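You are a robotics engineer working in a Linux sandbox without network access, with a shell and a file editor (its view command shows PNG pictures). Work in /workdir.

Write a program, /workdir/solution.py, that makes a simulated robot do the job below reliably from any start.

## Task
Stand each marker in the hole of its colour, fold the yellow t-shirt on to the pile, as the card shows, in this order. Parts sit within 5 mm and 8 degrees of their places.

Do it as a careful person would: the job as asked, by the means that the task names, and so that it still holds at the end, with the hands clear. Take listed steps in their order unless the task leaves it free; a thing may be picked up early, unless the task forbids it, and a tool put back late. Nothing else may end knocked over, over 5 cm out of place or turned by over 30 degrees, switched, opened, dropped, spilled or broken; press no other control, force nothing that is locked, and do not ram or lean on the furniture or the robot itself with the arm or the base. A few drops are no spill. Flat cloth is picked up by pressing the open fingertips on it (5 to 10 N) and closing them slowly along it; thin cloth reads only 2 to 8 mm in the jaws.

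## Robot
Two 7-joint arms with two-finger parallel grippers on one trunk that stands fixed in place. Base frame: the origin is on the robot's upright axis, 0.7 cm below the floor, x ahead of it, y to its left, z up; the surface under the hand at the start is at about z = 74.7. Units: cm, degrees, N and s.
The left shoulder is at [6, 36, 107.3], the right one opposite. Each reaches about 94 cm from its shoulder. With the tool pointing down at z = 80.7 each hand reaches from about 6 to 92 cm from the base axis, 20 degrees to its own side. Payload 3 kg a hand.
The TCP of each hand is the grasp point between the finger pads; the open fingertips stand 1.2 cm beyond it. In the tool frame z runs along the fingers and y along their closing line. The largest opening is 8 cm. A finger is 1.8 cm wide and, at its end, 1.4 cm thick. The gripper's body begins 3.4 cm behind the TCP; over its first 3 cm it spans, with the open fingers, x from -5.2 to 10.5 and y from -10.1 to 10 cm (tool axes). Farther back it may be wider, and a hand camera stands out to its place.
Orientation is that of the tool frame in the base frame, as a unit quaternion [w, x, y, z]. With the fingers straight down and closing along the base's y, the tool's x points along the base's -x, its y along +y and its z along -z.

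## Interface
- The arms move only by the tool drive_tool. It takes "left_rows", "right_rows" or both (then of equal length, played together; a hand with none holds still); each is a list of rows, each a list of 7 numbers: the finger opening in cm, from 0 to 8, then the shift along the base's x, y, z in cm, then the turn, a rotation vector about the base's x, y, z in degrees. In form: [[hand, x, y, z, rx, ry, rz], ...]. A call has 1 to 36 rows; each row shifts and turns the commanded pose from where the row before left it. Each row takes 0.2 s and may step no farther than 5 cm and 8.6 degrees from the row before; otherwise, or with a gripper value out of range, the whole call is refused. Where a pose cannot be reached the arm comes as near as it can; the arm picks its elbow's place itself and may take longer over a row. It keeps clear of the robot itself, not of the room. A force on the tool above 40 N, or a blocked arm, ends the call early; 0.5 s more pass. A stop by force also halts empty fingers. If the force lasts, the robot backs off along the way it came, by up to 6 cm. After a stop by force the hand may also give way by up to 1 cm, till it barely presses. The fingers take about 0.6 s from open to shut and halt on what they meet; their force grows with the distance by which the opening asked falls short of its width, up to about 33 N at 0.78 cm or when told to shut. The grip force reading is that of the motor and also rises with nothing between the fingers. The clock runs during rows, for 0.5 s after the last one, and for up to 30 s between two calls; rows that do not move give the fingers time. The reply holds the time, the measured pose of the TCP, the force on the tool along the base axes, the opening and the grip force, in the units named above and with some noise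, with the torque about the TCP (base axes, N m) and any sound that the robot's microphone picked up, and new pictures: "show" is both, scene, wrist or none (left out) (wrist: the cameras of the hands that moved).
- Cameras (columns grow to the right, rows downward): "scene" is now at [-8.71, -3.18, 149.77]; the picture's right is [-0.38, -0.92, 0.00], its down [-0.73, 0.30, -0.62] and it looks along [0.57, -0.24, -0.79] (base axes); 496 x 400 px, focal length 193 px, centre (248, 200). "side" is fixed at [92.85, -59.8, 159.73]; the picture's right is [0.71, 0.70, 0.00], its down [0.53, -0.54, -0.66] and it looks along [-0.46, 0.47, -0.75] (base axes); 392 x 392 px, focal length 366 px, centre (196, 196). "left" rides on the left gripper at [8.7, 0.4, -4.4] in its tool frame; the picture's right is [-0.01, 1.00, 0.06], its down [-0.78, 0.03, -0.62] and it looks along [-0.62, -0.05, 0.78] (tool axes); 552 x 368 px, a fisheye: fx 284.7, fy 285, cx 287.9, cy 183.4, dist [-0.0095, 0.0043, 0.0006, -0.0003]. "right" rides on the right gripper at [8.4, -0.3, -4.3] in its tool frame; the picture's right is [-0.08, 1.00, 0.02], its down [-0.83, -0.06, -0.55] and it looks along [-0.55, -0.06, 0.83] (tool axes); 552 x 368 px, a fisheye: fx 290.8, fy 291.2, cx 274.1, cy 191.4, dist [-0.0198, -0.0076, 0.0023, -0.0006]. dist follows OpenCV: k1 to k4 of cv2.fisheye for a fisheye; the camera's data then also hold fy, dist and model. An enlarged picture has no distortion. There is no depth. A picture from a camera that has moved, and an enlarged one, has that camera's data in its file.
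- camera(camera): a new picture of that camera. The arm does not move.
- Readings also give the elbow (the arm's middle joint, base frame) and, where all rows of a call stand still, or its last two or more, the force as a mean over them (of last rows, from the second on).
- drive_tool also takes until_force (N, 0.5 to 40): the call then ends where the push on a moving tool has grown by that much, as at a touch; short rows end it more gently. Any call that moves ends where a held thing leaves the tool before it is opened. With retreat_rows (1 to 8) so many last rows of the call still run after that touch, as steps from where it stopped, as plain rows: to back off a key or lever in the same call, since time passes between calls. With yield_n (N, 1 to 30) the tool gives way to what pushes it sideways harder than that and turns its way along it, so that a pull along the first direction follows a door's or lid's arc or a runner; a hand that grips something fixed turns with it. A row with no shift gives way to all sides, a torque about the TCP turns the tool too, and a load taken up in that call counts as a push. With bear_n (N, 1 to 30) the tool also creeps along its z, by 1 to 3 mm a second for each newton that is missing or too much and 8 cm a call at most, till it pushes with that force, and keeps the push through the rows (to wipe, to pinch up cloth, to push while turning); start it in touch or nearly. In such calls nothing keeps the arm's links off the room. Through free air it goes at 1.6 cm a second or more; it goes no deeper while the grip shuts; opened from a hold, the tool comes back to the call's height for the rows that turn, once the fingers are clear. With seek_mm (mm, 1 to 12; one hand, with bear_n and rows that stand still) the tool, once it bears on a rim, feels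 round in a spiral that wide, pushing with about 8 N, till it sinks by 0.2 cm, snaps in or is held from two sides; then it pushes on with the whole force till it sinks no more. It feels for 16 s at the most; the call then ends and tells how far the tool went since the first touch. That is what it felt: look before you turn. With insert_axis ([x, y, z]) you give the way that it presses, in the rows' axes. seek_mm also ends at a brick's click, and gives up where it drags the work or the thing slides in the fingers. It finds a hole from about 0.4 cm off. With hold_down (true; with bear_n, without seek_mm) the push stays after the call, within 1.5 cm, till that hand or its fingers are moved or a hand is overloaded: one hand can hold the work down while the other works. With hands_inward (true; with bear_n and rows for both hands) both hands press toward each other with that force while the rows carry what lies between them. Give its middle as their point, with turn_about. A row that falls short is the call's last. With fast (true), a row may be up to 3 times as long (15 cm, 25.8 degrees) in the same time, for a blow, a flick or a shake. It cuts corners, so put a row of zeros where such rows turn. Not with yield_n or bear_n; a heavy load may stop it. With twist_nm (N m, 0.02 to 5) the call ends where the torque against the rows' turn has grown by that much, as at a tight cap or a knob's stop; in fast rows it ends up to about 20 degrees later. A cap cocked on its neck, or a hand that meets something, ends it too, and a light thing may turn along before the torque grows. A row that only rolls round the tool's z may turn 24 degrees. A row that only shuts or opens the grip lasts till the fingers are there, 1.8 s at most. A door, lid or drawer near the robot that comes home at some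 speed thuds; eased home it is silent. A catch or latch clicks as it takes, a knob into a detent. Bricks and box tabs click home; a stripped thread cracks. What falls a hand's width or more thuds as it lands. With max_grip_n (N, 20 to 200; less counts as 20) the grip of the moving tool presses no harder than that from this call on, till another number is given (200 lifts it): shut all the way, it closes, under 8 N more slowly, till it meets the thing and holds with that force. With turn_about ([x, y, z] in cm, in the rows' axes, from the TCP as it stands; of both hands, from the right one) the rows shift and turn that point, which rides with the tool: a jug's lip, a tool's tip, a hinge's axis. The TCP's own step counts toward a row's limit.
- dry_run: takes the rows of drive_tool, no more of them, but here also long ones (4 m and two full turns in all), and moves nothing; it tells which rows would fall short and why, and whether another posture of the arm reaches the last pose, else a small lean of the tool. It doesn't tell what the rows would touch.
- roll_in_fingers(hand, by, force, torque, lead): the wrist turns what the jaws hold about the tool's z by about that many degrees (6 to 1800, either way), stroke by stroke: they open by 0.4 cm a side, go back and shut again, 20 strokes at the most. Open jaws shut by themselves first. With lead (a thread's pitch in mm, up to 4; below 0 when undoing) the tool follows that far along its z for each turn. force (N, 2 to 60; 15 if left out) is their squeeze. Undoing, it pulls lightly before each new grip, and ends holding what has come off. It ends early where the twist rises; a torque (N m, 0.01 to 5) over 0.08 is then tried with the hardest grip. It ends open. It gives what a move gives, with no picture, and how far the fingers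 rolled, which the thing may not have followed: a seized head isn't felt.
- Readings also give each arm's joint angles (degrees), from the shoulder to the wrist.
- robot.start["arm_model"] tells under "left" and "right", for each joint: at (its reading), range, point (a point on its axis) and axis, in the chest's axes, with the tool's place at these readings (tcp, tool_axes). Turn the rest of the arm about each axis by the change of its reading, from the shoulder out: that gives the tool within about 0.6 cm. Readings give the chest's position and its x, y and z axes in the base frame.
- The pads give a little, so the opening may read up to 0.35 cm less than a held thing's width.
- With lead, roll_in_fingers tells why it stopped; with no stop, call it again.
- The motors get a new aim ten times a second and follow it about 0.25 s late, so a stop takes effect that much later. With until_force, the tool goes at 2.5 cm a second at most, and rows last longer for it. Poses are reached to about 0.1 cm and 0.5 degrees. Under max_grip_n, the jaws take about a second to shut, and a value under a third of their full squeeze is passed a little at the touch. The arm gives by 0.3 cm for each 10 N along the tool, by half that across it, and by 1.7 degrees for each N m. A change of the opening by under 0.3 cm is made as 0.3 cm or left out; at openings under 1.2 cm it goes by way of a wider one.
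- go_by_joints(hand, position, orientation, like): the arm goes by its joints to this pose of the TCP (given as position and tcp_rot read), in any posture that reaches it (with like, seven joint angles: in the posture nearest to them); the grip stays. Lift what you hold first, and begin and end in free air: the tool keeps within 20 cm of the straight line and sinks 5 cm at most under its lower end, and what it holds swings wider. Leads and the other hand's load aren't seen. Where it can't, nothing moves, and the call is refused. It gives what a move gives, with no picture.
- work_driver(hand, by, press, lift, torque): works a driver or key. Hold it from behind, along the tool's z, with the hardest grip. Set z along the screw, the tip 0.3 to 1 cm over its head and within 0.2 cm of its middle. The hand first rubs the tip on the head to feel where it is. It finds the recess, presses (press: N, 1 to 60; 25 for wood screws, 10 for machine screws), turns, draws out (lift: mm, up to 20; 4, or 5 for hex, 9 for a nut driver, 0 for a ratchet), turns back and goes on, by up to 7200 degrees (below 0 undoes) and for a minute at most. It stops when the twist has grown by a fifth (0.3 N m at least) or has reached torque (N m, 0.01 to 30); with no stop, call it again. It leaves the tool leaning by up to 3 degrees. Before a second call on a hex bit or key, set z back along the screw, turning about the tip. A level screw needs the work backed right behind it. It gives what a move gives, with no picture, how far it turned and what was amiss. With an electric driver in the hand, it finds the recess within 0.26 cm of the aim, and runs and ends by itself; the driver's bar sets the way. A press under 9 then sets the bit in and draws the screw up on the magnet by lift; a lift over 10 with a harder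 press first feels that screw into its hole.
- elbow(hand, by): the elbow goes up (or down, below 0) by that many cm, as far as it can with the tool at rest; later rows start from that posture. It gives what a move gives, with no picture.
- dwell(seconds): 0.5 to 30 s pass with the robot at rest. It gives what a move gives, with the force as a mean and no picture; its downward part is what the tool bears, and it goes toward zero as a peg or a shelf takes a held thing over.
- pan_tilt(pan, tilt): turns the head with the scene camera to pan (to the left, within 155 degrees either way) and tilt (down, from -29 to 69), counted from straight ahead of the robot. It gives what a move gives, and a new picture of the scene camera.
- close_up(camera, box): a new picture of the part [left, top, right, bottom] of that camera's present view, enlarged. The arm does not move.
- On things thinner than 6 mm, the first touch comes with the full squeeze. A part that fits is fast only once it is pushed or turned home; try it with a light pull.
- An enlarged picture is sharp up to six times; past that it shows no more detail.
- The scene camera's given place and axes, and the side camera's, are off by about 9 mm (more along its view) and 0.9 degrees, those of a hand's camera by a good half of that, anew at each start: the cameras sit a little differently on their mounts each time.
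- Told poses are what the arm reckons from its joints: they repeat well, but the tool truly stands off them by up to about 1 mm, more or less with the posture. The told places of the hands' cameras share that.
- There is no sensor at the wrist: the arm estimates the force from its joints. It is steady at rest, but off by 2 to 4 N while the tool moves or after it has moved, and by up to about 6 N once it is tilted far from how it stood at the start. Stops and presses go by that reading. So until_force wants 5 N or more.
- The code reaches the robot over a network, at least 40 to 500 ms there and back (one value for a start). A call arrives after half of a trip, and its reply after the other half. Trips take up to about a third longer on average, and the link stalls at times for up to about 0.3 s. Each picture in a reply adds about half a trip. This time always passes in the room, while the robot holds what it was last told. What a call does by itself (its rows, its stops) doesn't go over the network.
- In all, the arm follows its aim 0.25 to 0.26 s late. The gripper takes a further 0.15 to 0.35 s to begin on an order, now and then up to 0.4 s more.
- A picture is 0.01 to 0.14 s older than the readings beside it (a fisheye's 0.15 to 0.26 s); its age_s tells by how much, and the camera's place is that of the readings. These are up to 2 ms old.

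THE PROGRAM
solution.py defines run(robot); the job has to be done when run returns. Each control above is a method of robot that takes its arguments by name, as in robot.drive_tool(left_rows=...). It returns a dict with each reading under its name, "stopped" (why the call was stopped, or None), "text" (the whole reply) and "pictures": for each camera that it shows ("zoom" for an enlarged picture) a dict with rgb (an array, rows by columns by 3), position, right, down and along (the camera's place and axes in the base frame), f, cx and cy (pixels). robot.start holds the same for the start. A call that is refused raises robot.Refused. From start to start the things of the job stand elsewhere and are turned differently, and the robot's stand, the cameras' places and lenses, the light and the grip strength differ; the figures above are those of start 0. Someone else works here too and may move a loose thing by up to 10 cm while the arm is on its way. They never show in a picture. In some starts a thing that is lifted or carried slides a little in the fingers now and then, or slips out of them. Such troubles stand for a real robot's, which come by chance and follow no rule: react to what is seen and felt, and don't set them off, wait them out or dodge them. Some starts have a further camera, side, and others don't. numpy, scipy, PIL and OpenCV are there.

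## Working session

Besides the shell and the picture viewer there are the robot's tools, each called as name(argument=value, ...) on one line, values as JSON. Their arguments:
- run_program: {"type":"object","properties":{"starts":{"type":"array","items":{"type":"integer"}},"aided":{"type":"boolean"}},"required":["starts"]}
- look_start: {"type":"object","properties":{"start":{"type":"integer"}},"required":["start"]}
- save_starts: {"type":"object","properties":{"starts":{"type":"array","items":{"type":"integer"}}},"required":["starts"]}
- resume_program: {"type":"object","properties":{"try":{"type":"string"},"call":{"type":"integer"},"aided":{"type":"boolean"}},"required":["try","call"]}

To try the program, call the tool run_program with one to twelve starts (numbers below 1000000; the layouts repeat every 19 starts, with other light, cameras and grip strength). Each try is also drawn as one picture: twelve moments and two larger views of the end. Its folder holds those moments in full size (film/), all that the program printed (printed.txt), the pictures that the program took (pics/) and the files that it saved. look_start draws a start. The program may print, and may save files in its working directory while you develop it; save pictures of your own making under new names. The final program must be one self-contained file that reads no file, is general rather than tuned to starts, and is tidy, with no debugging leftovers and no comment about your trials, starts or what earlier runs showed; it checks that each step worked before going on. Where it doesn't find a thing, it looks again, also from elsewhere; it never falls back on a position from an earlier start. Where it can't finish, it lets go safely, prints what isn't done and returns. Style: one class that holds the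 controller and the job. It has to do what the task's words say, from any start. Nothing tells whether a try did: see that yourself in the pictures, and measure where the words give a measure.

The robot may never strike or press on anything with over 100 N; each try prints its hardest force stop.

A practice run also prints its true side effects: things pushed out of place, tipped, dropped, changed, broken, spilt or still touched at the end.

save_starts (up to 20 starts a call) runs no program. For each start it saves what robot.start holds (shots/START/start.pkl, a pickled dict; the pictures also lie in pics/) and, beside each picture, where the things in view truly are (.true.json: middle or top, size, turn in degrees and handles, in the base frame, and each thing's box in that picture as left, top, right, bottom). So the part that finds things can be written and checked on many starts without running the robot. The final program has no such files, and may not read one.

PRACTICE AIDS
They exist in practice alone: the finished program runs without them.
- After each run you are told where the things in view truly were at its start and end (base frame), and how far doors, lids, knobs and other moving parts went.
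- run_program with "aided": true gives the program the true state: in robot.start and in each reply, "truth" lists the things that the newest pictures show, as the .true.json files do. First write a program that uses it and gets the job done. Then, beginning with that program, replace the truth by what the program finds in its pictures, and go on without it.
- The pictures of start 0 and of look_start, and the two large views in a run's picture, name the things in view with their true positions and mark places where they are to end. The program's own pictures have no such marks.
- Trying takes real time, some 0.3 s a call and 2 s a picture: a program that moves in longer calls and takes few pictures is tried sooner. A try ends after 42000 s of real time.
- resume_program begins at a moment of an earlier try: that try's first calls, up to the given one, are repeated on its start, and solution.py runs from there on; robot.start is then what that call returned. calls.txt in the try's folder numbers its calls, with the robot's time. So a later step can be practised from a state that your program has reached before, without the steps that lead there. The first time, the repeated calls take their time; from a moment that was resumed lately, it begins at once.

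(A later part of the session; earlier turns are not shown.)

```bash
cd /workdir; cat src/p3.py
```

```text
    # ------------------------------------------------------------- markers

    def rings_in(self, cam, z, colours=COLOURS):
        """The middles of the coloured rings that a picture shows at the height z."""
        grid = level_plane(self.board_spot + [6, 0], z, (22, 22), 0.1)
        image = sample(cam, grid)
        radius = np.hypot(*np.mgrid[-24:25, -24:25]) * 0.1
        ring, hole, rim = (1.0 < radius) & (radius < 1.4), radius < 0.65, (1.95 < radius) & (radius < 2.4)
        kernel = ring / ring.sum() - hole / hole.sum() - rim / rim.sum()
        rings = {}
        for colour in colours:
            mask = colour_mask(image, colour)
            score = cv2.filter2D(mask.astype(np.float32), -1, kernel)
            if score.max() > 0.4:
                mask &= norm(grid - grid.reshape(-1, 3)[score.argmax()]) < 2.2
                moments = cv2.moments(cv2.convexHull(np.argwhere(blobs(mask)[0]).astype(np.int32)))
                rings[colour] = grid_points(grid, np.array([moments["m01"], moments["m10"]]) / moments["m00"])
        return rings

    def find_holes(self):
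        """Places the stand's holes from the survey's pictures."""
        cams = self.views["right"] + [self.head_picture_of(at(self.board_spot, self.table + 2), 21)]
        rings = [self.rings_in(cam, self.table + 4.8) for cam in cams]
        seen = np.array([[c in found for c in COLOURS] for found in rings], float)
        if seen.sum(0).min() < 2:
            raise RuntimeError("the stand's holes are not to be seen")
        pixels = [project(cam, [found.get(c, UP) for c in COLOURS]) for cam, found in zip(cams, rings)]
        holes, _ = triangulate(cams, pixels, seen)
        holes[:, 2] = np.clip(holes[:, 2].mean(), self.table + 4.2, self.table + 5.4)
        self.holes = dict(zip(COLOURS, holes))

    def stands(self, cam, colour):
        """Whether the marker is seen upright in its hole."""
        hole = self.holes[colour]
        sideways = unit(np.cross(UP, hole - cam["position"]))
        mask = colour_mask(sample(cam, plane(hole + 5 * UP, UP, sideways, (2, 1.6), 0.1)), colour)
        return np.mean((mask.sum(1) > 3) & (mask.sum(1) < 23)) > 0.9

    def marker_in(self, cam, colour, centre, half):
        """The two ends of a marker that lies near centre, or None."""
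        grid = level_plane(centre, self.table + 1.2, (half, half), max(0.08, half / 250))
        mask = colour_mask(sample(cam, grid), colour)
        hole = self.holes[colour]
        return bar_of(grid, mask & (norm(to_height(cam, grid, hole[2]) - hole) > 2.1))

    def look_at_stand(self):
        """Follows the stand if it has moved; returns the colours that do not stand in it, from left to right."""
        cam = self.head_picture_of(np.mean(list(self.holes.values()), 0), 18)
        for colour, ring in self.rings_in(cam, self.holes["red"][2]).items():
            if norm(ring - self.holes[colour]) > 0.3 and not self.stands(cam, colour):
                self.holes[colour] = ring
        return sorted((c for c in COLOURS if not self.stands(cam, c)), key=lambda c: -self.holes[c][1])

    def look_at_markers(self):
        """Returns the ends of the markers that do not stand yet (None if not found)."""
        self.park("right")
        lying = dict.fromkeys(self.look_at_stand())
        for half in (32, 55):
            if any(ends is None for ends in lying.values()):
                cam = self.head_picture_of(at(self.board_spot, self.table), half)
                for colour in [c for c in lying if lying[c] is None]:
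                    lying[colour] = self.marker_in(cam, colour, self.board_spot, half)
        for shift, yaw in (((14, 0), 150), ((-8, -8), 0), ((0, 16), 60), ((0, -24), 60)):
            if any(ends is None for ends in lying.values()):
                spot = at(self.board_spot + shift, self.table)
                self.travel({"right": self.viewpoint(spot, 38, yaw, 20)}, rest=3)
                cam = self.hand_picture("right")
                for colour in [c for c in lying if lying[c] is None]:
                    lying[colour] = self.marker_in(cam, colour, spot, 28)
        return lying

    def handy(self, ends, others):
        """Whether the leaning hand has the room and the reach to take this marker near its cap."""
        yaw = bearing(ends[1] - ends[0])
        grasp = ends[1, :2] - 2.3 * heading(yaw)
        along, across = ((np.array(list(self.holes.values()))[:, :2] - grasp) @ axes(yaw).T).T
        stretch = stretch_of("right", at(grasp, self.table + 12), tool_axes([yaw, MARKER_TILT, 0])[:, 2])
        return (not np.any((along > -15) & (along < 20) & (np.abs(across) < 13.8))
                and abs(yaw) < 125 and 26 < stretch < 67 and self.leeway(grasp, others) > 3.9)

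    def leeway(self, point, others):
        return min([norm(np.linspace(*ends, 25)[:, :2] - point).min() for ends in others] + [50])

    def take_marker(self, colour, ends, tilt, others):
        """Takes a lying marker: near its cap if the hand leans, else near its middle.

        Returns its ends as they lay, or None if it is not in the hand.
        """
        grasp = None
        for _ in range(5):
            cap = unit((ends[1] - ends[0])[:2])
            if tilt:
                point, yaw = ends[1, :2] - 2.0 * cap, bearing(cap)
            else:
                points = [ends.mean(0)[:2] + s * cap for s in (0, 1, -1, 2, -2)]
                point = max(points, key=lambda p: min(self.leeway(p, others), 3.8))
                yaw = near(bearing(cap), 10 if grasp is None else grasp[3], 180)
            raised = grid_values(self.map_grid, self.board, point + box_points((-1.5, 1.5), (-1.5, 1.5)))
            floor = self.table + 0.6 * (raised.max() > 0.5)
            new = pose(at(point, floor + (1.55 if tilt else 1.4)), yaw, tilt, grip=2.6)
            if grasp is not None and norm(new[:2] - grasp[:2]) < 1.0 and abs(new[3] - grasp[3]) < 8:
                break
            hover = new + pose(at(-(2.0 if tilt else -2.0) * heading(yaw), 9), grip=5.4)
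            if not self.travel({"right": hover}, rest=2):
                return None
            grasp = new
            cam = self.hand_picture("right")
            ends = self.marker_in(cam, colour, ends.mean(0), 16)
            if ends is None:
                return None
            ends = to_height(cam, ends, floor + 0.75)
        else:
            return None
        above = new + pose(2.6 * UP)
        self.move({"right": self.changed("right", grip=new[6])}, rest=2)
        if self.move({"right": [new + pose(6 * UP), above]}, step=2.5, rest=1) and self.trim({"right": above}):
            if not self.move({"right": new}, step=0.4, until_force=8):
                self.move({"right": self.changed("right", 0.15 * UP)})
        if self.aim["right"][2] > new[2] + 0.65:
            return None
        self.move({"right": self.changed("right", grip=0)}, step=0.4, rest=3)
        self.taken_at = self.aim["right"].copy()
        if 1.0 < self.gap("right") < 2.0:
            self.move({"right": self.changed("right", 3 * UP)}, step=1.5)
        if 1.0 < self.gap("right") < 2.0:
            return ends
        self.move({"right": [self.changed("right", grip=2.8), self.changed("right", 5 * UP, grip=2.8)]}, step=1)
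        return None

    def free_place(self, others):
        """Where on the bare table a marker would lie handy: its middle and its way."""
        grid = self.map_grid
        bare = signed_distance(self.bare, 0.4)
        low = signed_distance(morph(self.bare | (self.board > 0), cv2.MORPH_CLOSE, 4)
                              | (grid[..., 0] < 36), 0.4)
        spots = box_points((38, 66), (self.board_spot[1] - 40, self.board_spot[1] + 25), 1.5)
        for spot in spots[np.argsort(norm(spots - self.board_spot + [4, 10]))]:
            for way in (0, -30, 30, -60, 60, -90):
                frame = axes(way)
                ends = spot + np.outer([-6, 6], frame[0])
                if (grid_values(grid, bare, np.linspace(*ends, 7)).min() > 3.5
                        and grid_values(grid, low, spot + box_points((2, 13), (-11, 11), 2) @ frame).min() > 0
                        and min(self.leeway(p, others) for p in np.linspace(*ends, 7)) > 4.8
                        and all(self.handy(ends + slack, others) for slack in box_points((-1, 1), (-1, 1), 3))):
                    return spot, way
        raise RuntimeError("there is no free place to lay a marker down")

    def shift_marker(self, colour, ends, others):
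        """Lays a marker where the leaning hand can take it."""
        spot, way = self.free_place(others)
        ends = self.take_marker(colour, ends, 0, others)
        if ends is None:
            return
        cap = unit((ends[1] - ends[0])[:2])
        point = spot + heading(way) * ((self.taken_at[:2] - ends.mean(0)[:2]) @ cap)
        yaw = near(self.taken_at[3] + way - bearing(cap), bearing(point - [6, -36]) + 45)
        away = -4 * heading(self.stand_angle()) if self.leeway(self.taken_at[:2], [self.row()]) < 9 else (0, 0)
        height = self.table + (17 if self.standing else 8.5)
        down = pose(at(point, self.table + 1.5), yaw)
        if self.move({"right": [self.changed("right", z=height), self.changed("right", at(away, 0), z=height),
                                pose(at(point, height), yaw), down + pose(UP)]}, step=3):
            self.move({"right": down}, step=0.4, until_force=8)
        self.move({"right": self.changed("right", grip=3)}, step=0.7, rest=2)

    def row(self):
        holes = sorted(self.holes.values(), key=lambda hole: hole[1])
        return np.array([holes[0], holes[-1]])

    def stand_angle(self):
        return bearing(self.row()[1] - self.row()[0]) - 90

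    def marker_in_hand(self, colour):
        """The held marker's foot and its upward axis, in the tool frame."""
        hand = self.measured("right")
        tool = tool_axes(hand[3:6])
        cam = self.head_picture_of(hand[:3] - 4 * UP, 11)
        upward = unit(UP - tool[2, 1] * tool[:, 1])
        grid = plane(hand[:3] - 7.5 * upward, upward, np.cross(upward, tool[:, 1]), (5.5, 7), 0.06)
        parts = [grid[b] for b in blobs(colour_mask(sample(cam, grid), colour), 300)[:3]]
        if not parts:
            return None
        points = np.concatenate(parts)
        middle = points.mean(0)
        axis = np.linalg.svd(points - middle, full_matrices=False)[2][0]
        axis *= np.sign(axis[2])
        low, high = np.percentile((points - middle) @ axis, [0.2, 99.8])
        shaft = points[np.abs((points - middle) @ axis - (low + high) / 2) < (high - low) / 2 - 1.0]
        if high - low < 5 or len(shaft) < 200:
            return None
        sideways = np.cross(axis, tool[:, 1])
        slope, offset = np.polyfit((shaft - middle) @ axis, (shaft - middle) @ sideways, 1)
        sight = unit(middle - cam["position"])
        low += 0.5 * abs(sight @ axis) / np.sqrt(1 - (sight @ axis) ** 2)
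        foot = middle + low * axis + (offset + slope * low) * sideways
        return (foot - hand[:3]) @ tool, unit(axis + slope * sideways) @ tool

    def feel_into_hole(self, entry, depth):
        """Lowers the marker; where its foot meets the rim, tries again a little to each side."""
        offsets = [radius * heading(entry[3] + turn + half) for radius, turns in ((0.28, (0, 60, 120)), (0.55, (0, 30, 150, 90)))
                   for turn in turns for half in (0, 180)]
        for offset in [(0, 0)] + offsets:
            over = entry + pose(at(offset, 0.7))
            self.move({"right": [self.changed("right", z=over[2]), over]}, step=1.5, rest=1)
            if not self.trim({"right": over}, 0.09) or self.gap("right") < 0.9:
                return False
            self.move({"right": entry + pose(at(offset, -depth))}, step=0.3, until_force=6)
            if entry[2] - self.measured("right")[2] > 0.9:
                return True
        return False

    def insert_marker(self, colour):
        """Turns the held marker upright, lowers it into its hole and lets go."""
        def shown(height):
            hole = self.holes[colour]
            return pose(hole + [3, -2.5, height], bearing(hole - shoulder("right")) + 95, MARKER_TILT - 90)

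        for _ in range(2):
            self.move({"right": self.changed("right", z=max(self.aim["right"][2], self.table + 26))}, step=3.5, skips=0)
            if not self.unwind("right", shown(25)):
                self.move({"right": [self.changed("right", yaw=shown(25)[3]), shown(25)]}, step=3.5)
            self.look_at_stand()
            self.move({"right": [shown(22), shown(13.5)]}, step=3, rest=2)
            held = self.marker_in_hand(colour) if self.gap("right") > 0.9 else None
            if held is None:
                break
            (foot, axis), hole = held, self.holes[colour]
            tilt = float(np.clip(-np.degrees(np.arctan2(-axis[0], -axis[2])), -75, -30))
            for yaw in self.stand_angle() + np.arange(135, 80, -5):
                tool = tool_axes([yaw, tilt, 0])
                if stretch_of("right", hole - tool @ foot, tool[:, 2]) < 68:
                    break
            if (tool @ axis)[2] < 0.995 or -(tool @ foot)[2] < 6.5:
                break
            entry = pose(hole - tool @ foot, yaw, tilt)
            self.move({"right": [entry + pose(3 * UP), entry + pose(UP)]}, step=1.5)
            lowest = entry[2] + (HAND_SHAPE @ tool[2]).min()
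            if self.feel_into_hole(entry, min(2.8, lowest - self.table - 1.3)):
                self.move({"right": self.changed("right", grip=3.0)}, step=0.5, rest=3)
                back = at(-2.2 * heading(yaw), 1.5)
                self.move({"right": [self.changed("right", back), self.changed("right", back + 14 * UP)]}, step=2.5)
                return
        self.lay_marker_down()

    def lay_marker_down(self):
        """Puts a marker that did not go in back on the table."""
        if self.aim["right"][6] == 0 and self.gap("right") > 0.9:
            spot, way = self.free_place(self.lying_about)
            down = pose(at(spot + 4 * heading(way), self.table + 1.6), way, MARKER_TILT)
            self.travel({"right": down + pose(6 * UP)}, clear=24)
            self.move({"right": down}, step=0.5, until_force=6)
        self.move({"right": self.changed("right", grip=3)}, step=0.7, rest=2)

    def stand_markers(self):
        """Fills the holes from left to right; the hand then never meets a standing marker."""
        for _ in range(14):
            lying = self.look_at_markers()
            self.standing = len(COLOURS) - len(lying)
            found = {c: ends for c, ends in lying.items() if ends is not None}
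            if not found:
                break
            others = {c: [ends for k, ends in found.items() if k != c] for c in found}
            awkward = [c for c in found if not self.handy(found[c], [])]
            colour = min(awkward, key=lambda c: self.leeway(found[c].mean(0)[:2], [self.row()]),
                         default=next(iter(found)))
            self.lying_about = others[colour]
            if not self.handy(found[colour], others[colour]):
                self.shift_marker(colour, found[colour], others[colour])
            elif self.take_marker(colour, found[colour], MARKER_TILT, others[colour]) is not None:
                self.insert_marker(colour)
        else:
            lying = self.look_at_markers()
        return [f"the {colour} marker does not stand in its hole" for colour in lying]
```

```bash
cd /workdir; cat dev/util.py; echo ------; cat dev/t33.py; echo -----; cat dev/t34.py; echo ----; cat vb.py; echo ----; cat dev/vp.py; echo ---; cat dev/fake.py; echo ---; cat vs.py; cat tx.sh ml.sh
```

```text
import json,glob,sys,os
import numpy as np, cv2
from PIL import Image
def load(f):
    f=f.replace('.png','')
    c=json.load(open(f+'.json'))
    for k in ('position','right','down','along','dist'):
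        if k in c: c[k]=np.array(c[k],float)
    c['rgb']=np.array(Image.open(f+'.png').convert('RGB'))
    return c
def sheet(ims,n,out='/workdir/tmp/a.png',labels=None):
    ims=[np.dstack([i]*3) if i.ndim==2 else i for i in ims]
    h=max(i.shape[0] for i in ims);w=max(i.shape[1] for i in ims)
    M=np.zeros((h*((len(ims)+n-1)//n),w*min(n,len(ims)),3),np.uint8)
    for k,i in enumerate(ims):
        M[k//n*h:k//n*h+i.shape[0],k%n*w:k%n*w+i.shape[1]]=i
        if labels: cv2.putText(M,str(labels[k]),(k%n*w+2,k//n*h+12),0,.42,(255,255,255),1)
    Image.fromarray(M).save(out)
def offline(run):
    """Job after the survey, rebuilt from a run's pictures."""
    import lib,pickle
    from lib import at,remounted,HANDS
    fs=[f for f in sorted(glob.glob(run+'/pics/*.png')) if '/000_' not in f]
    P=[load(f) for f in fs[:19]]
    j=lib.Job.__new__(lib.Job); j.mount={n:np.zeros(6) for n in HANDS+('scene',)}; j.table=74.2
    class R:
        def pan_tilt(s,**k): return {'pictures':{'scene':P.pop(0)}}
        def close_up(s,**k): return {'pictures':{'zoom':P.pop(0)}}
        def camera(s,camera): return {'pictures':{camera:P.pop(0)}}
    j.robot=R(); j.park=j.move=j.travel=j.feel_table=lambda *a,**k:True
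    while P[1]['rgb'].shape==P[0]['rgb'].shape and abs(P[1]['f']-P[0]['f'])<1: P.pop(0)
    keep=P[2]
    j.survey(); P[:]=[keep]
    return j
def job_of(run):
    import lib,pickle
    j=lib.Job.__new__(lib.Job); j.__dict__.update(pickle.load(open(sorted(glob.glob(run+'/state_*.pkl'),key=os.path.getmtime)[0],'rb'))); return j
def draw_lay(im,g,lay,col):
    import lib
    for f in lib.flaps(lay): cv2.polylines(im,[np.round(lib.grid_pixels(g,f)).astype(np.int32)],True,col,1)
def pics(run):
    """call number -> picture file"""
    fs=sorted((f for f in glob.glob(run+'/pics/*.png') if '/000_' not in f),key=lambda f:int(os.path.basename(f).split('_')[0]))
    ns=[int(l.split()[0][1:]) for l in open(run+'/log.txt') if l[0]=='#' and l.split()[3] in ('close_up','camera','pan_tilt')]
    return dict(zip(ns,fs))
def looks(run):
    """(call, tag, truth) for each look at the shirt"""
    n=0; out=[]
    for l in open(run+'/log.txt'):
        if l[0]=='#': n=int(l.split()[0][1:])
        elif l.startswith('seen'): out.append((n,l.split()[1],eval(l[l.index('{'):]) if '{' in l else None))
    return out
def seen_at(run,n,height=0.5,j=None):
    import lib
    j=j or job_of(run); cam=lib.remounted(load(pics(run)[n]),j.mount['scene'])
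    g=lib.level_plane(j.middle,j.table+height,(38,38),0.2); s=j.shirt_in(cam,g,j.tones)
    if s: s.cam=cam
    return j,s
------
from util import *
import pickle,re
from lib import *
np.set_printoptions(precision=1,suppress=True,linewidth=220)
for run in sys.argv[1:]:
    L=open(run+'/log.txt').read().split('\n'); n=0; ev=[]
    for l in L:
        if l[:1]=='#': n=int(l.split()[0][1:])
        elif l.startswith(('seen','above')): ev.append((n,l.split()[1],eval(l[l.index('{'):]) if '{' in l else None))
    k=[i for i,e in enumerate(ev) if e[1]=='fold_side']
    if not k: continue
    ev=ev[k[0]-1:]; j,s=seen_at(run,ev[0][0]); lay,_=fit_lay(s.outline,False); b=box_around(s.outline,near(lay[2]+180,0),(.52,.92))
    F=lambda p,b:(np.array(p)[...,:2]-b.middle)@axes(b.angle).T
    t=ev[0][2]; print(run[-7:],'ang %.0f w %.1f l %.1f area %.0f collar %.1f true neck'%(b.angle,b.width,b.length,s.area,collar_offset(s.outline,b)),F(t['neck'],b))
    for n,tag,t in ev[1:]:
        if tag=='spread_shirt': break
        if t is None: continue
        j.__dict__.update(pickle.load(open(f'{run}/state_{n}.pkl','rb')))
        B=j.pile if tag=='square_up' else b
        if tag in('fold_side','tuck_in'): last=(n,tag,t); continue
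        if tag=='fold_hem_up': continue
        if tag=='take_packet': print('   strip  neck',F(last[2]['neck'],b),'corners',F(last[2]['corners'],b).tolist().__repr__() and F(last[2]['corners'],b).round(1).tolist())
        print('   ',tag[:6],'neck',F(t['neck'],B),'centre',F(t['centre'],B),'corners',F(t['corners'],B).round(1).tolist(),'hem',F(t['own_corners'][:2],B).round(1).tolist(),'top %.1f'%(t['top_z']-j.table))
        if tag=='square_up': break
-----
from util import *
import pickle,re
from lib import *
np.set_printoptions(precision=1,suppress=True,linewidth=220)
for run in sys.argv[1:]:
    L=looks(run); k=[i for i,e in enumerate(L) if e[1]=='fold_side'][0]; j,s=seen_at(run,L[k-1][0]); lay,_=fit_lay(s.outline,False); b=box_around(s.outline,near(lay[2]+180,0),(.52,.92))
    i=[i for i,e in enumerate(L) if e[1]=='fold_hem_up'][-1]; j,s=seen_at(run,L[i-1][0],.8,j); F=lambda p:(np.array(p)[...,:2]-b.middle)@axes(b.angle).T
    def show(g): print('    ',*[np.array([*F(p),p[2]-j.table,p[3]-b.angle,p[4],p[5]]) for p in g.values()])
    def pinch(g): j.aim.update(g); show(g); return True
    def carry(w,**k): [show(g) for g in w[1:]]; raise StopIteration
    j.pinch=pinch; j.carry=carry; st=box_around(s.outline,b.angle); print(run[-7:],'%.0f'%b.angle,'strip',F(st.middle),'%.1f %.1f %.1f'%(st.angle-b.angle,st.length,st.width),'top %.1f'%(L[i-1][2]['top_z']-j.table),'hem',F(L[i-1][2]['own_corners'][:2]).round(1).tolist(),F(L[i][2]['own_corners'][:2]).round(1).tolist())
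    try: j.fold_hem_up(s,b.angle)
    except StopIteration: pass
----
# vb.py res ncol run... : the folding stages in the body's frame
import sys; sys.path.insert(0,'/workdir/dev')
from util import *; from lib import *; import re
res=float(sys.argv[1]); ims=[];L=[]; per=int(sys.argv[2])
for r in sys.argv[3:]:
    j=job_of(r); P=pics(r); n=0; seen=[]; body=None; want=False
    for l in open(r+'/log.txt'):
        if l[0]=='#': n=int(l.split()[0][1:])
        elif l.startswith('seen'):
            tag=l.split()[1]; t=eval(l[l.index('{'):]) if '{' in l else None
            if tag.startswith('spread'): seen=[]; want=True
            seen.append((n,tag,t))
        elif l.startswith('box') and want: body=[float(x) for x in re.findall(r'-?[0-9.]+',l)]; want=False
    if not body: continue
    for k,(n,tag,t) in enumerate((seen+[(0,0,0)]*9)[:per]):
        g=level_plane(body[:2],j.table+.8,(25,22 if k<2 else 15),res,body[2])
        if not n: ims.append(np.zeros(g.shape,np.uint8)); continue
        im=sample(remounted(load(P[n]),j.mount['scene']),g); im=np.clip(im*(115/im.mean()),0,255).astype(np.uint8); w=im.shape[1]
        for y in (-9.15,0,9.15): im[::4,int(w/2-y/res)]=(255,0,0)
        for i,c in enumerate(t['own_corners']+[t['neck']] if t else []): cv2.circle(im,grid_pixels(g,np.array(c)).round().astype(int).tolist(),2,[(255,0,0),(255,0,0),(0,0,255),(0,0,255),(0,255,0)][i],-1)
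        cv2.putText(im,f"{r.split('start')[1]} {n}",(2,12),0,.42,(255,255,255),1); ims.append(im)
rows=[np.hstack(ims[i:i+per]) for i in range(0,len(ims),per)]; sheet(rows,max(1,2000//rows[0].shape[1]))
----
# first and last square_up picture of each run, in the pile's frame
from util import *
import pickle
from lib import *
ims=[];lab=[]
for run in sys.argv[1:]:
    fs=sorted(glob.glob(run+'/v*_square_up.png'))
    if not fs: continue
    P=pics(run)
    for f in (fs[0],fs[-1]):
        n=int(f.split('/v')[-1].split('_')[0]); j=Job.__new__(Job); j.__dict__.update(pickle.load(open(f'{run}/state_{n}.pkl','rb')))
        cam=remounted(load(P[n]),j.mount['left']); g=level_plane(j.pile.middle,j.table+6,(15.5,14),.1,j.pile.angle); im=sample(cam,g)
        im=np.clip(im*(190/np.percentile(im,90)),0,255).astype(np.uint8)
        cc=j.pile.middle+np.array([[1,1],[1,-1],[-1,-1],[-1,1]])*[j.pile.length/2,j.pile.width/2]@axes(j.pile.angle)
        cv2.polylines(im,[grid_pixels(g,cc).round().astype(np.int32)],True,(255,0,0),1); ims.append(im); lab.append(run.split('start')[1]+' %d %.1fx%.1f'%(n,j.pile.length,j.pile.width))
sheet(ims,6,labels=lab)
---
# runs the rehearsal in solution.py against a perfect robot
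import sys; sys.path.insert(0,'/workdir'); import os; os.chdir('/workdir/tmp')
from util import *
import solution as S, pickle
from solution import *
class R:
    class Refused(Exception): pass
    def __init__(s,n): s.start=pickle.load(open(f'/workdir/shots/{n}/start.pkl','rb')); s.now={k:v for k,v in s.start.items() if k!='pictures'}; s.now['stopped']=None; s.now['text']=''
    def drive_tool(s,**k):
        for h in HANDS:
            rows=k.get(h+'_rows'); assert rows is None or 0<len(rows)<=36
            for r in rows or []:
                assert norm(r[1:4])<=5 and norm(r[4:])<=8.6,r
                s.now[h+'_position']=(np.array(s.now[h+'_position'])+r[1:4]).round(2).tolist(); q=s.now[h+'_tcp_rot']
                q=(Rotation.from_rotvec(r[4:],degrees=True)*Rotation.from_quat(q[1:]+q[:1])).as_quat().tolist(); s.now[h+'_tcp_rot']=q[3:]+q[:3]
        return dict(s.now)
    def go_by_joints(s,hand,position,orientation,like): s.now[hand+'_position']=position; s.now[hand+'_tcp_rot']=orientation; return dict(s.now)
for n in sys.argv[1:]:
    d=job_of(sorted(r for r in glob.glob('/workdir/runs/0[23]*_start*') if int(r.split('start')[1])%19==int(n) and glob.glob(r+'/state_*'))[-1]).__dict__; d.pop('aim')
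    S.Job.survey=lambda j:j.__dict__.update(d); S.Job.find_holes=S.Job.look_at_pile=lambda j:0
    S.run(R(n)); print('ok',n)
---
import sys,glob
sys.path.insert(0,'/workdir/dev')
from util import *
# vs.py scale ncol pattern...
sc=float(sys.argv[1]); n=int(sys.argv[2]); fs=sys.argv[3:]
def get(f):
    im=np.array(Image.open(f).convert('RGB'))
    if im.shape[0]==380 and 'top' not in f: c=im.shape[1]//2; im=im[45:345,c-150:c+150]
    elif im.shape[1]==380: im=cv2.resize(im,None,fx=300/380,fy=300/380,interpolation=cv2.INTER_AREA)
    return cv2.resize(im,None,fx=sc,fy=sc,interpolation=cv2.INTER_AREA if sc<1 else cv2.INTER_CUBIC)
sheet([get(f) for f in fs],n,labels=[f.split('/')[1].split('_',1)[1].replace('start','s')+' '+f.split('/')[-1][1:-4].replace('spread_','').replace('fold_','') for f in fs])
#!/bin/bash
for d in runs/$1_start*; do echo == $d; grep -B1 -E "TEXT|Traceback" $d/log.txt | grep -v -E "^--|Traceback" | sed -E 's/ F\[[^]]*\]//g;s/t=.*drive_tool//;s/out of reach, approached as far as the arm can: row [0-9]*//;s/ \| (left|right) joints allow.*//' | cut -c1-${3:-260} | tail -${2:-8}; done
#!/bin/bash
grep -E "^#" $1/log.txt | sed -n $2,$3p | grep -v -E "close_up|camera " | sed -E 's/ t=[0-9.]* real=[0-9]*//; s/drive_tool //; s/<<lambda>//;s/<stand_markers//; s/ F\[[^]]*\]//g; s/stopped in row//; s/\((right|left) hand\): the force on the tool//; s/, /,/g' | if [ -z "$4" ]; then sed -E 's/ q\[[^]]*\]//g'; else cat; fi | cut -c1-190
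```

```bash
cd /workdir; ls runs/031_start82 | head -100; ls runs/031_start82/pics | tail -20; tail -30 runs/031_start93/log.txt | cut -c1-700
```

```text
calls.txt
film
film.png
log.txt
pics
printed.txt
solution.py
state_126.pkl
state_132.pkl
state_141.pkl
state_150.pkl
state_161.pkl
state_168.pkl
state_176.pkl
state_184.pkl
state_211.pkl
state_221.pkl
state_225.pkl
v126_spread_shirt.png
v130_hang.png
v132_spread_by_far_ends.png
v141_spread_shirt.png
v150_spread_shirt.png
v155_hang.png
v161_spread_shirt.png
v168_fold_side.png
v176_fold_side.png
v184_fold_hem_up.png
v211_take_packet.png
v221_square_up.png
v225_square_up.png
331_scene.json
331_scene.png
332_scene.json
332_scene.png
333_scene.json
333_scene.png
334_scene.json
334_scene.png
340_left.json
340_left.png
342_scene.json
342_scene.png
343_scene.json
343_scene.png
344_scene.json
344_scene.png
345_scene.json
345_scene.png
346_zoom.json
346_zoom.png
#247 t=614.2 real=3842 go_by_joints unwind<park<put_down l[30.03, 47.98, 120.01] F[3.2, 1.5, 1.9] gap7.77 q[-25, -53, -1, 144, 0, 90, -26] 
#248 t=617.6 real=3845 drive_tool travel<from_above<look_at_pile l[62.87, 56.3, 105.58] F[-0.2, 1.4, -1.2] gap7.77 q[-21, 28, 5, 79, -10, 99, -15] 
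#249 t=617.6 real=3846 camera hand_picture<hand_picture<from_above 
#250 t=620.6 real=3848 drive_tool travel<park<look_at_pile l[29.97, 47.97, 119.96] F[2.2, -0.2, 0.0] gap7.77 q[-25, -54, -1, 144, -1, 89, -26] 
#251 t=621.8 real=3849 pan_tilt find_boards<look_at_pile<look_at_pile 
#252 t=625.2 real=3852 drive_tool travel<from_above<look_at_pile l[57.7, 49.59, 105.53] F[-1.5, 1.3, 0.2] gap7.77 q[-21, 15, 9, 98, -8, 93, -10] 
#253 t=625.2 real=3853 camera hand_picture<hand_picture<from_above 
#254 t=628.0 real=3855 drive_tool travel<park<look_at_pile l[29.98, 47.95, 119.95] F[4.6, -0.5, 0.1] gap7.77 q[-26, -54, 0, 144, 0, 89, -26] 
#255 t=629.1 real=3856 pan_tilt find_boards<look_at_pile<look_at_pile 
#256 t=632.6 real=3859 drive_tool travel<from_above<look_at_pile l[57.77, 49.53, 105.55] F[0.2, 1.3, -2.0] gap7.77 q[-21, 15, 10, 98, -7, 93, -10] 
#257 t=632.6 real=3860 camera hand_picture<hand_picture<from_above 
#258 t=635.4 real=3862 drive_tool travel<park<look_at_pile l[29.98, 47.99, 119.93] F[4.5, 0.8, -0.6] gap7.77 q[-27, -53, 0, 144, 0, 90, -27] 
#259 t=636.5 real=3863 pan_tilt find_boards<look_at_pile<look_at_pile 
PUT_DOWN the pile is not to be seen
PUT_DOWN 'NoneType' object has no attribute 'middle'
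#260 t=640.0 real=3865 drive_tool travel<from_above<look_at_pile l[57.68, 49.6, 105.52] F[-0.7, 1.0, 0.2] gap7.77 q[-22, 15, 11, 98, -8, 93, -10] 
#261 t=640.0 real=3866 camera hand_picture<hand_picture<from_above 
#262 t=642.8 real=3869 drive_tool travel<park<look_at_pile l[29.98, 47.93, 119.94] F[4.5, -0.2, 0.2] gap7.77 q[-27, -54, 0, 144, 0, 89, -27] 
#263 t=643.9 real=3870 pan_tilt find_boards<look_at_pile<look_at_pile 
#264 t=647.3 real=3873 drive_tool travel<from_above<look_at_pile l[57.81, 49.5, 105.54] F[-0.1, 1.7, 0.0] gap7.77 q[-22, 16, 11, 98, -8, 93, -10] 
#265 t=647.3 real=3874 camera hand_picture<hand_picture<from_above 
#266 t=650.1 real=3876 drive_tool travel<park<look_at_pile l[29.96, 47.95, 120.0] F[2.6, -0.1, -1.0] gap7.77 q[-27, -53, 0, 144, 0, 90, -27] 
#267 t=651.2 real=3877 pan_tilt find_boards<look_at_pile<look_at_pile 
#268 t=654.7 real=3880 drive_tool travel<from_above<look_at_pile l[57.74, 49.63, 105.51] F[-0.7, 0.2, 0.5] gap7.77 q[-24, 16, 13, 98, -8, 93, -9] 
#269 t=654.7 real=3881 camera hand_picture<hand_picture<from_above 
#270 t=657.5 real=3883 drive_tool travel<park<look_at_pile l[29.99, 47.94, 119.99] F[2.5, 0.7, 2.0] gap7.77 q[-28, -53, 1, 144, 1, 90, -28] 
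#271 t=658.6 real=3884 pan_tilt find_boards<look_at_pile<look_at_pile 
PUT_DOWN the pile is not to be seen
PUT_DOWN 'NoneType' object has no attribute 'middle'
#272 t=658.6 real=3885 close_up head_picture<head_picture<head_picture_of 
```

```bash
cd /workdir; python3 vb.py 0.2 4 runs/031_start{82,84,85,87,88,90,92,93,98,99}; cd dev; python3 t33.py ../runs/031_start{82,84,85,87,88,90,92,93,99} 2>&1 | cut -c1-260
```

```text
start82 ang 24 w 30.8 l 44.7 area 1389 collar -1.6 true neck [-20.6  -1.1]
   strip  neck [-19.8  -0.7] corners [[-20.9, 4.5], [-19.1, -8.7], [22.6, -5.4], [20.9, 9.3]]
    take_p neck [-19.9  -0.2] centre [-10.2  -0.4] corners [[-21.3, 6.3], [-20.9, -7.7], [-1.8, -8.3], [-1.1, 7.8]] hem [[-21.0, 0.7], [-21.6, -1.6]] top 4.2
    square neck [9.4 1.2] centre [-1.2  0.3] corners [[-10.5, 8.6], [-9.8, -7.2], [9.7, -7.4], [8.8, 9.5]] hem [[8.1, 1.9], [8.4, -4.2]] top 8.4
start84 ang 50 w 30.7 l 44.8 area 1403 collar -2.2 true neck [-21.5  -2.3]
   strip  neck [-20.7  -2. ] corners [[-20.6, 5.0], [-20.5, -7.6], [22.2, -7.2], [22.0, 6.8]]
    take_p neck [-22.8  -2.7] centre [-11.4  -0.7] corners [[-23.0, 5.0], [-22.6, -8.2], [-1.1, -6.3], [-3.1, 8.7]] hem [[-20.1, -1.6], [-20.5, -4.5]] top 5.7
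    square neck [12.2  2.3] centre [-0.7  1.6] corners [[-11.1, 8.3], [-8.9, -6.3], [13.5, -2.9], [8.9, 10.9]] hem [[6.5, 3.0], [5.3, -1.0]] top 8.7
start85 ang 68 w 31.2 l 43.9 area 1419 collar -0.3 true neck [-21.    0.1]
   strip  neck [-20.1  -2.4] corners [[-18.5, 6.0], [-20.5, -8.0], [22.3, -4.9], [22.4, 5.7]]
    take_p neck [-20.   -2.4] centre [-9.3 -1.6] corners [[-18.5, 6.2], [-20.4, -8.1], [-0.4, -7.2], [-1.3, 6.5]] hem [[-20.7, -4.6], [-14.2, -4.1]] top 5.3
    square neck [11.4  2.3] centre [-0.6  1.1] corners [[-10.6, -5.3], [10.0, -6.6], [9.0, 9.8], [-10.4, 7.3]] hem [[7.9, 3.9], [6.5, -2.5]] top 9.0
start87 ang 63 w 31.1 l 44.0 area 1424 collar 0.4 true neck [-20.8   0.8]
   strip  neck [-19.9   1.4] corners [[-15.9, 12.3], [-19.2, -7.2], [20.9, -5.9], [21.9, 7.3]]
    take_p neck [-20.8   0.6] centre [-9.7  2.1] corners [[-18.2, 12.1], [-19.5, -8.0], [0.3, -5.4], [-1.0, 10.4]] hem [[-19.1, 4.8], [-17.6, -2.4]] top 4.5
    square neck [11.7 -2.7] centre [-0.1 -0. ] corners [[-10.3, -7.5], [10.1, -10.5], [10.2, 8.8], [-8.9, 8.7]] hem [[6.1, 6.4], [6.4, -4.5]] top 9.5
start88 ang 22 w 29.8 l 44.5 area 1398 collar -0.9 true neck [-20.7  -0.7]
   strip  neck [-20.   -0.7] corners [[-20.4, 7.2], [-17.6, -10.4], [18.5, -7.1], [21.2, 7.7]]
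    take_p neck [-21.5  -0.6] centre [-10.1  -0.8] corners [[-22.0, 7.4], [-19.1, -10.3], [-1.6, -7.6], [-1.8, 8.0]] hem [[-20.8, -1.1], [-16.9, -8.6]] top 6.4
    square neck [10.3 -1.4] centre [-2.3 -0.2] corners [[-8.9, 9.5], [-12.7, -6.9], [6.0, -10.4], [11.3, 8.2]] hem [[6.3, 2.6], [2.1, -7.1]] top 9.5
start90 ang 27 w 31.4 l 45.2 area 1430 collar -1.3 true neck [-20.8  -1.2]
   strip  neck [-20.2  -0.8] corners [[-19.9, 7.1], [-19.7, -8.5], [21.5, -7.1], [21.9, 6.5]]
    take_p neck [-18.9  -0.7] centre [-10.  -2.] corners [[-18.1, 8.2], [-19.7, -11.8], [-0.4, -8.3], [-1.7, 7.3]] hem [[-22.4, -3.4], [-19.5, -8.9]] top 5.0
    square neck [6.  2.3] centre [-4.  -0.7] corners [[-12.4, -7.8], [4.6, -9.2], [3.8, 10.9], [-12.4, 7.5]] hem [[7.8, 1.4], [4.6, -6.9]] top 9.2
start92 ang 52 w 29.7 l 41.8 area 1273 collar -4.5 true neck [-19.2  -3.8]
   strip  neck [-19.7  -3.3] corners [[-18.5, 6.6], [-20.4, -8.4], [19.5, -5.8], [20.0, 9.0]]
    take_p neck [-22.   -4.6] centre [-10.3  -2.2] corners [[-22.3, 5.2], [-16.4, -13.4], [0.4, -8.7], [-4.5, 8.5]] hem [[-21.5, -3.2], [-16.9, -10.2]] top 5.9
    square neck [12.2 -0.5] centre [-0.3  1.2] corners [[-11.4, -8.8], [12.5, -5.9], [11.1, 11.3], [-8.8, 9.2]] hem [[5.5, 9.5], [3.7, -5.1]] top 9.0
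start93 ang 20 w 31.7 l 45.1 area 1483 collar -0.6 true neck [-20.9  -0.4]
   strip  neck [-20.    0.2] corners [[-18.1, 7.9], [-20.9, -5.3], [23.1, -6.4], [22.9, 7.8]]
    take_p neck [-20.4   0.4] centre [-10.2   0. ] corners [[-21.2, 7.0], [-21.6, -7.5], [-1.4, -8.3], [-0.4, 7.5]] hem [[-21.2, 0.3], [-20.6, -2.3]] top 3.7
    square neck [10.   1.7] centre [-1.8  0.9] corners [[-10.5, -6.7], [9.1, -6.5], [10.7, 7.2], [-10.4, 7.9]] hem [[7.3, 1.9], [6.4, -1.8]] top 8.5
start99 ang 64 w 32.1 l 43.8 area 1404 collar -2.3 true neck [-20.   -2.1]
   strip  neck [-19.5  -2.3] corners [[-18.8, 6.2], [-19.4, -10.1], [21.4, -6.5], [20.9, 7.9]]
    take_p neck [-20.8  -3.4] centre [-10.8  -1.8] corners [[-20.9, 5.2], [-19.7, -11.7], [0.1, -6.8], [-2.6, 7.0]] hem [[-20.7, -4.3], [-16.3, -6.8]] top 5.2
    square neck [9.7 2.3] centre [-1.1 -0.5] corners [[-11.2, 4.6], [-8.8, -8.8], [12.4, -5.3], [6.6, 10.3]] hem [[5.6, 1.0], [5.1, -2.9]] top 9.1
```

View /workdir/tmp/a.png

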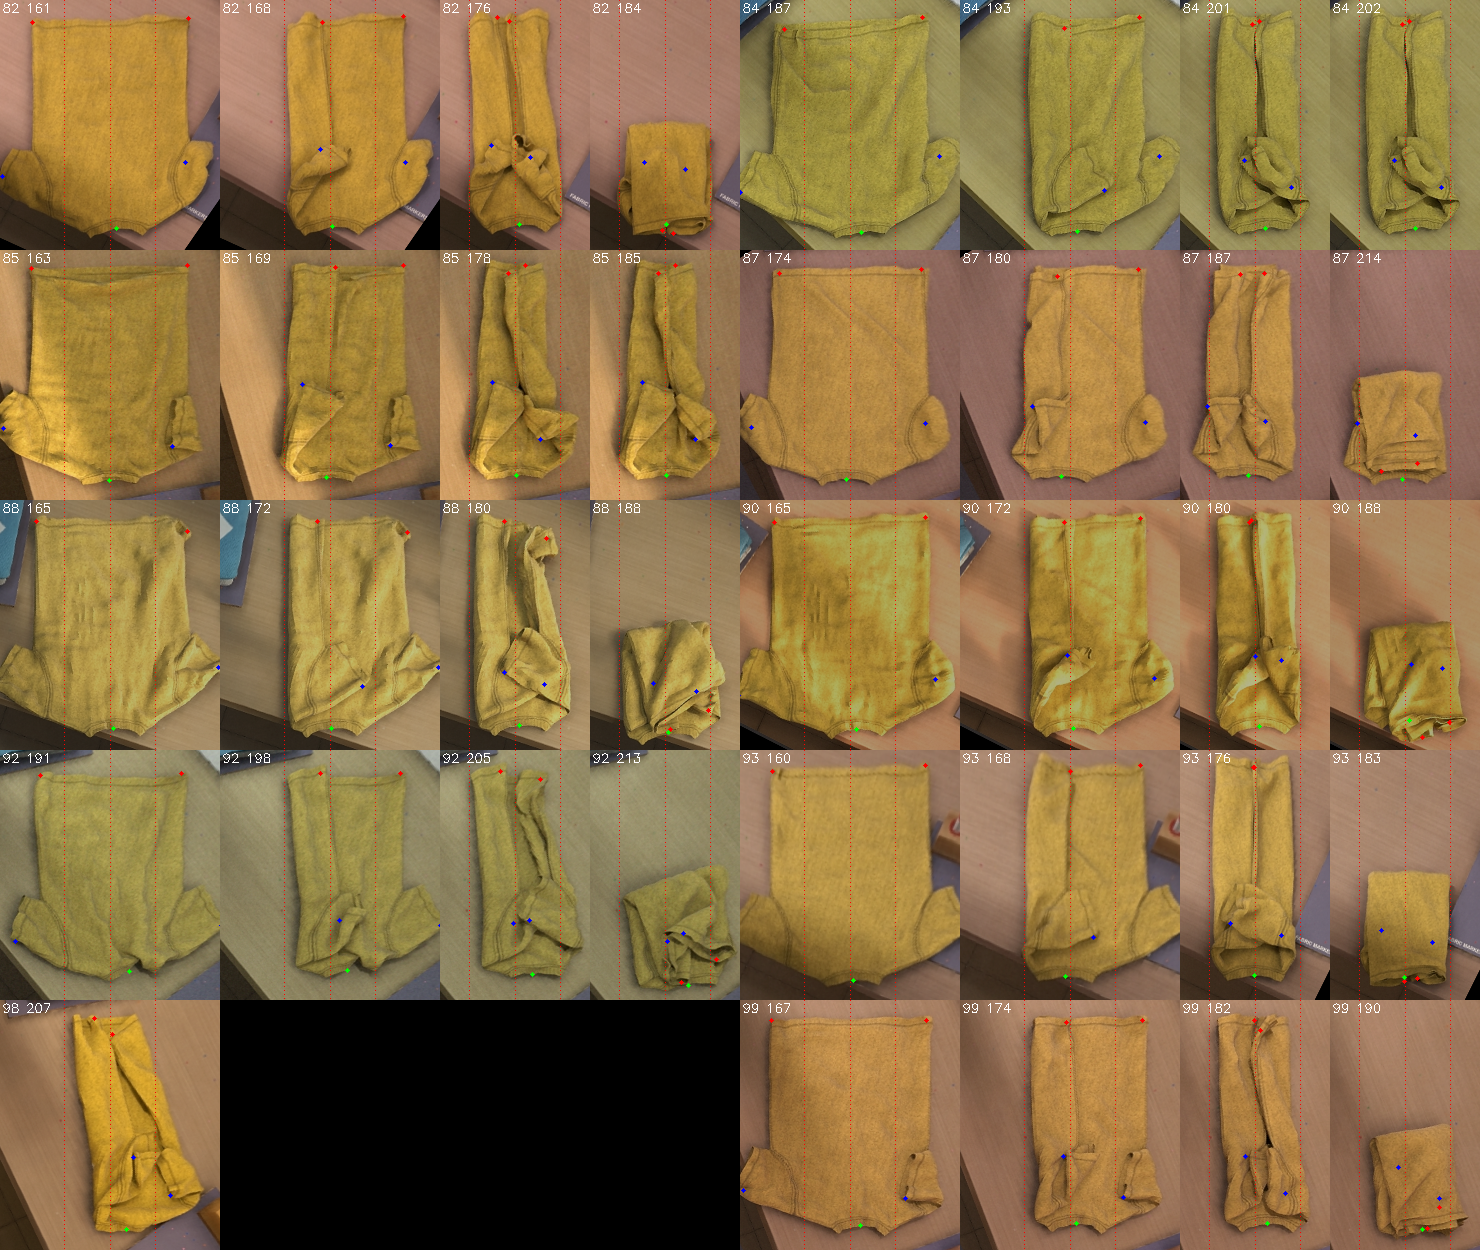

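```bash
cd /workdir/dev; python3 vp.py ../runs/031_start{82,84,85,87,88,90,92,93,99}; grep -h "^above square" ../runs/031_start82/log.txt | tail -1; cat ../runs/031_start82/printed.txt | tail -20 | cut -c1-900
```

```text
above square_up 367 True {'name': 'yellow t-shirt', 'centre': [53.9, 28.1, 80.3], 'corners': [[41.9, 31.4, 80.6], [49.5, 17.6, 80.6], [67.1, 26.0, 79.9], [58.9, 40.6, 80.1]], 'top_z': 82.8, 'own_corners': [[61.5, 33.6, 79.3], [64.5, 28.3, 79.3], [56.6, 25.6, 80.6], [52.3, 31.1, 79.6]], 'lies_open': 0.26, 'neck': [63.0, 33.6, 78.8]}
Not done: the t-shirt is not on the pile in its place: 'NoneType' object has no attribute 'middle'
```

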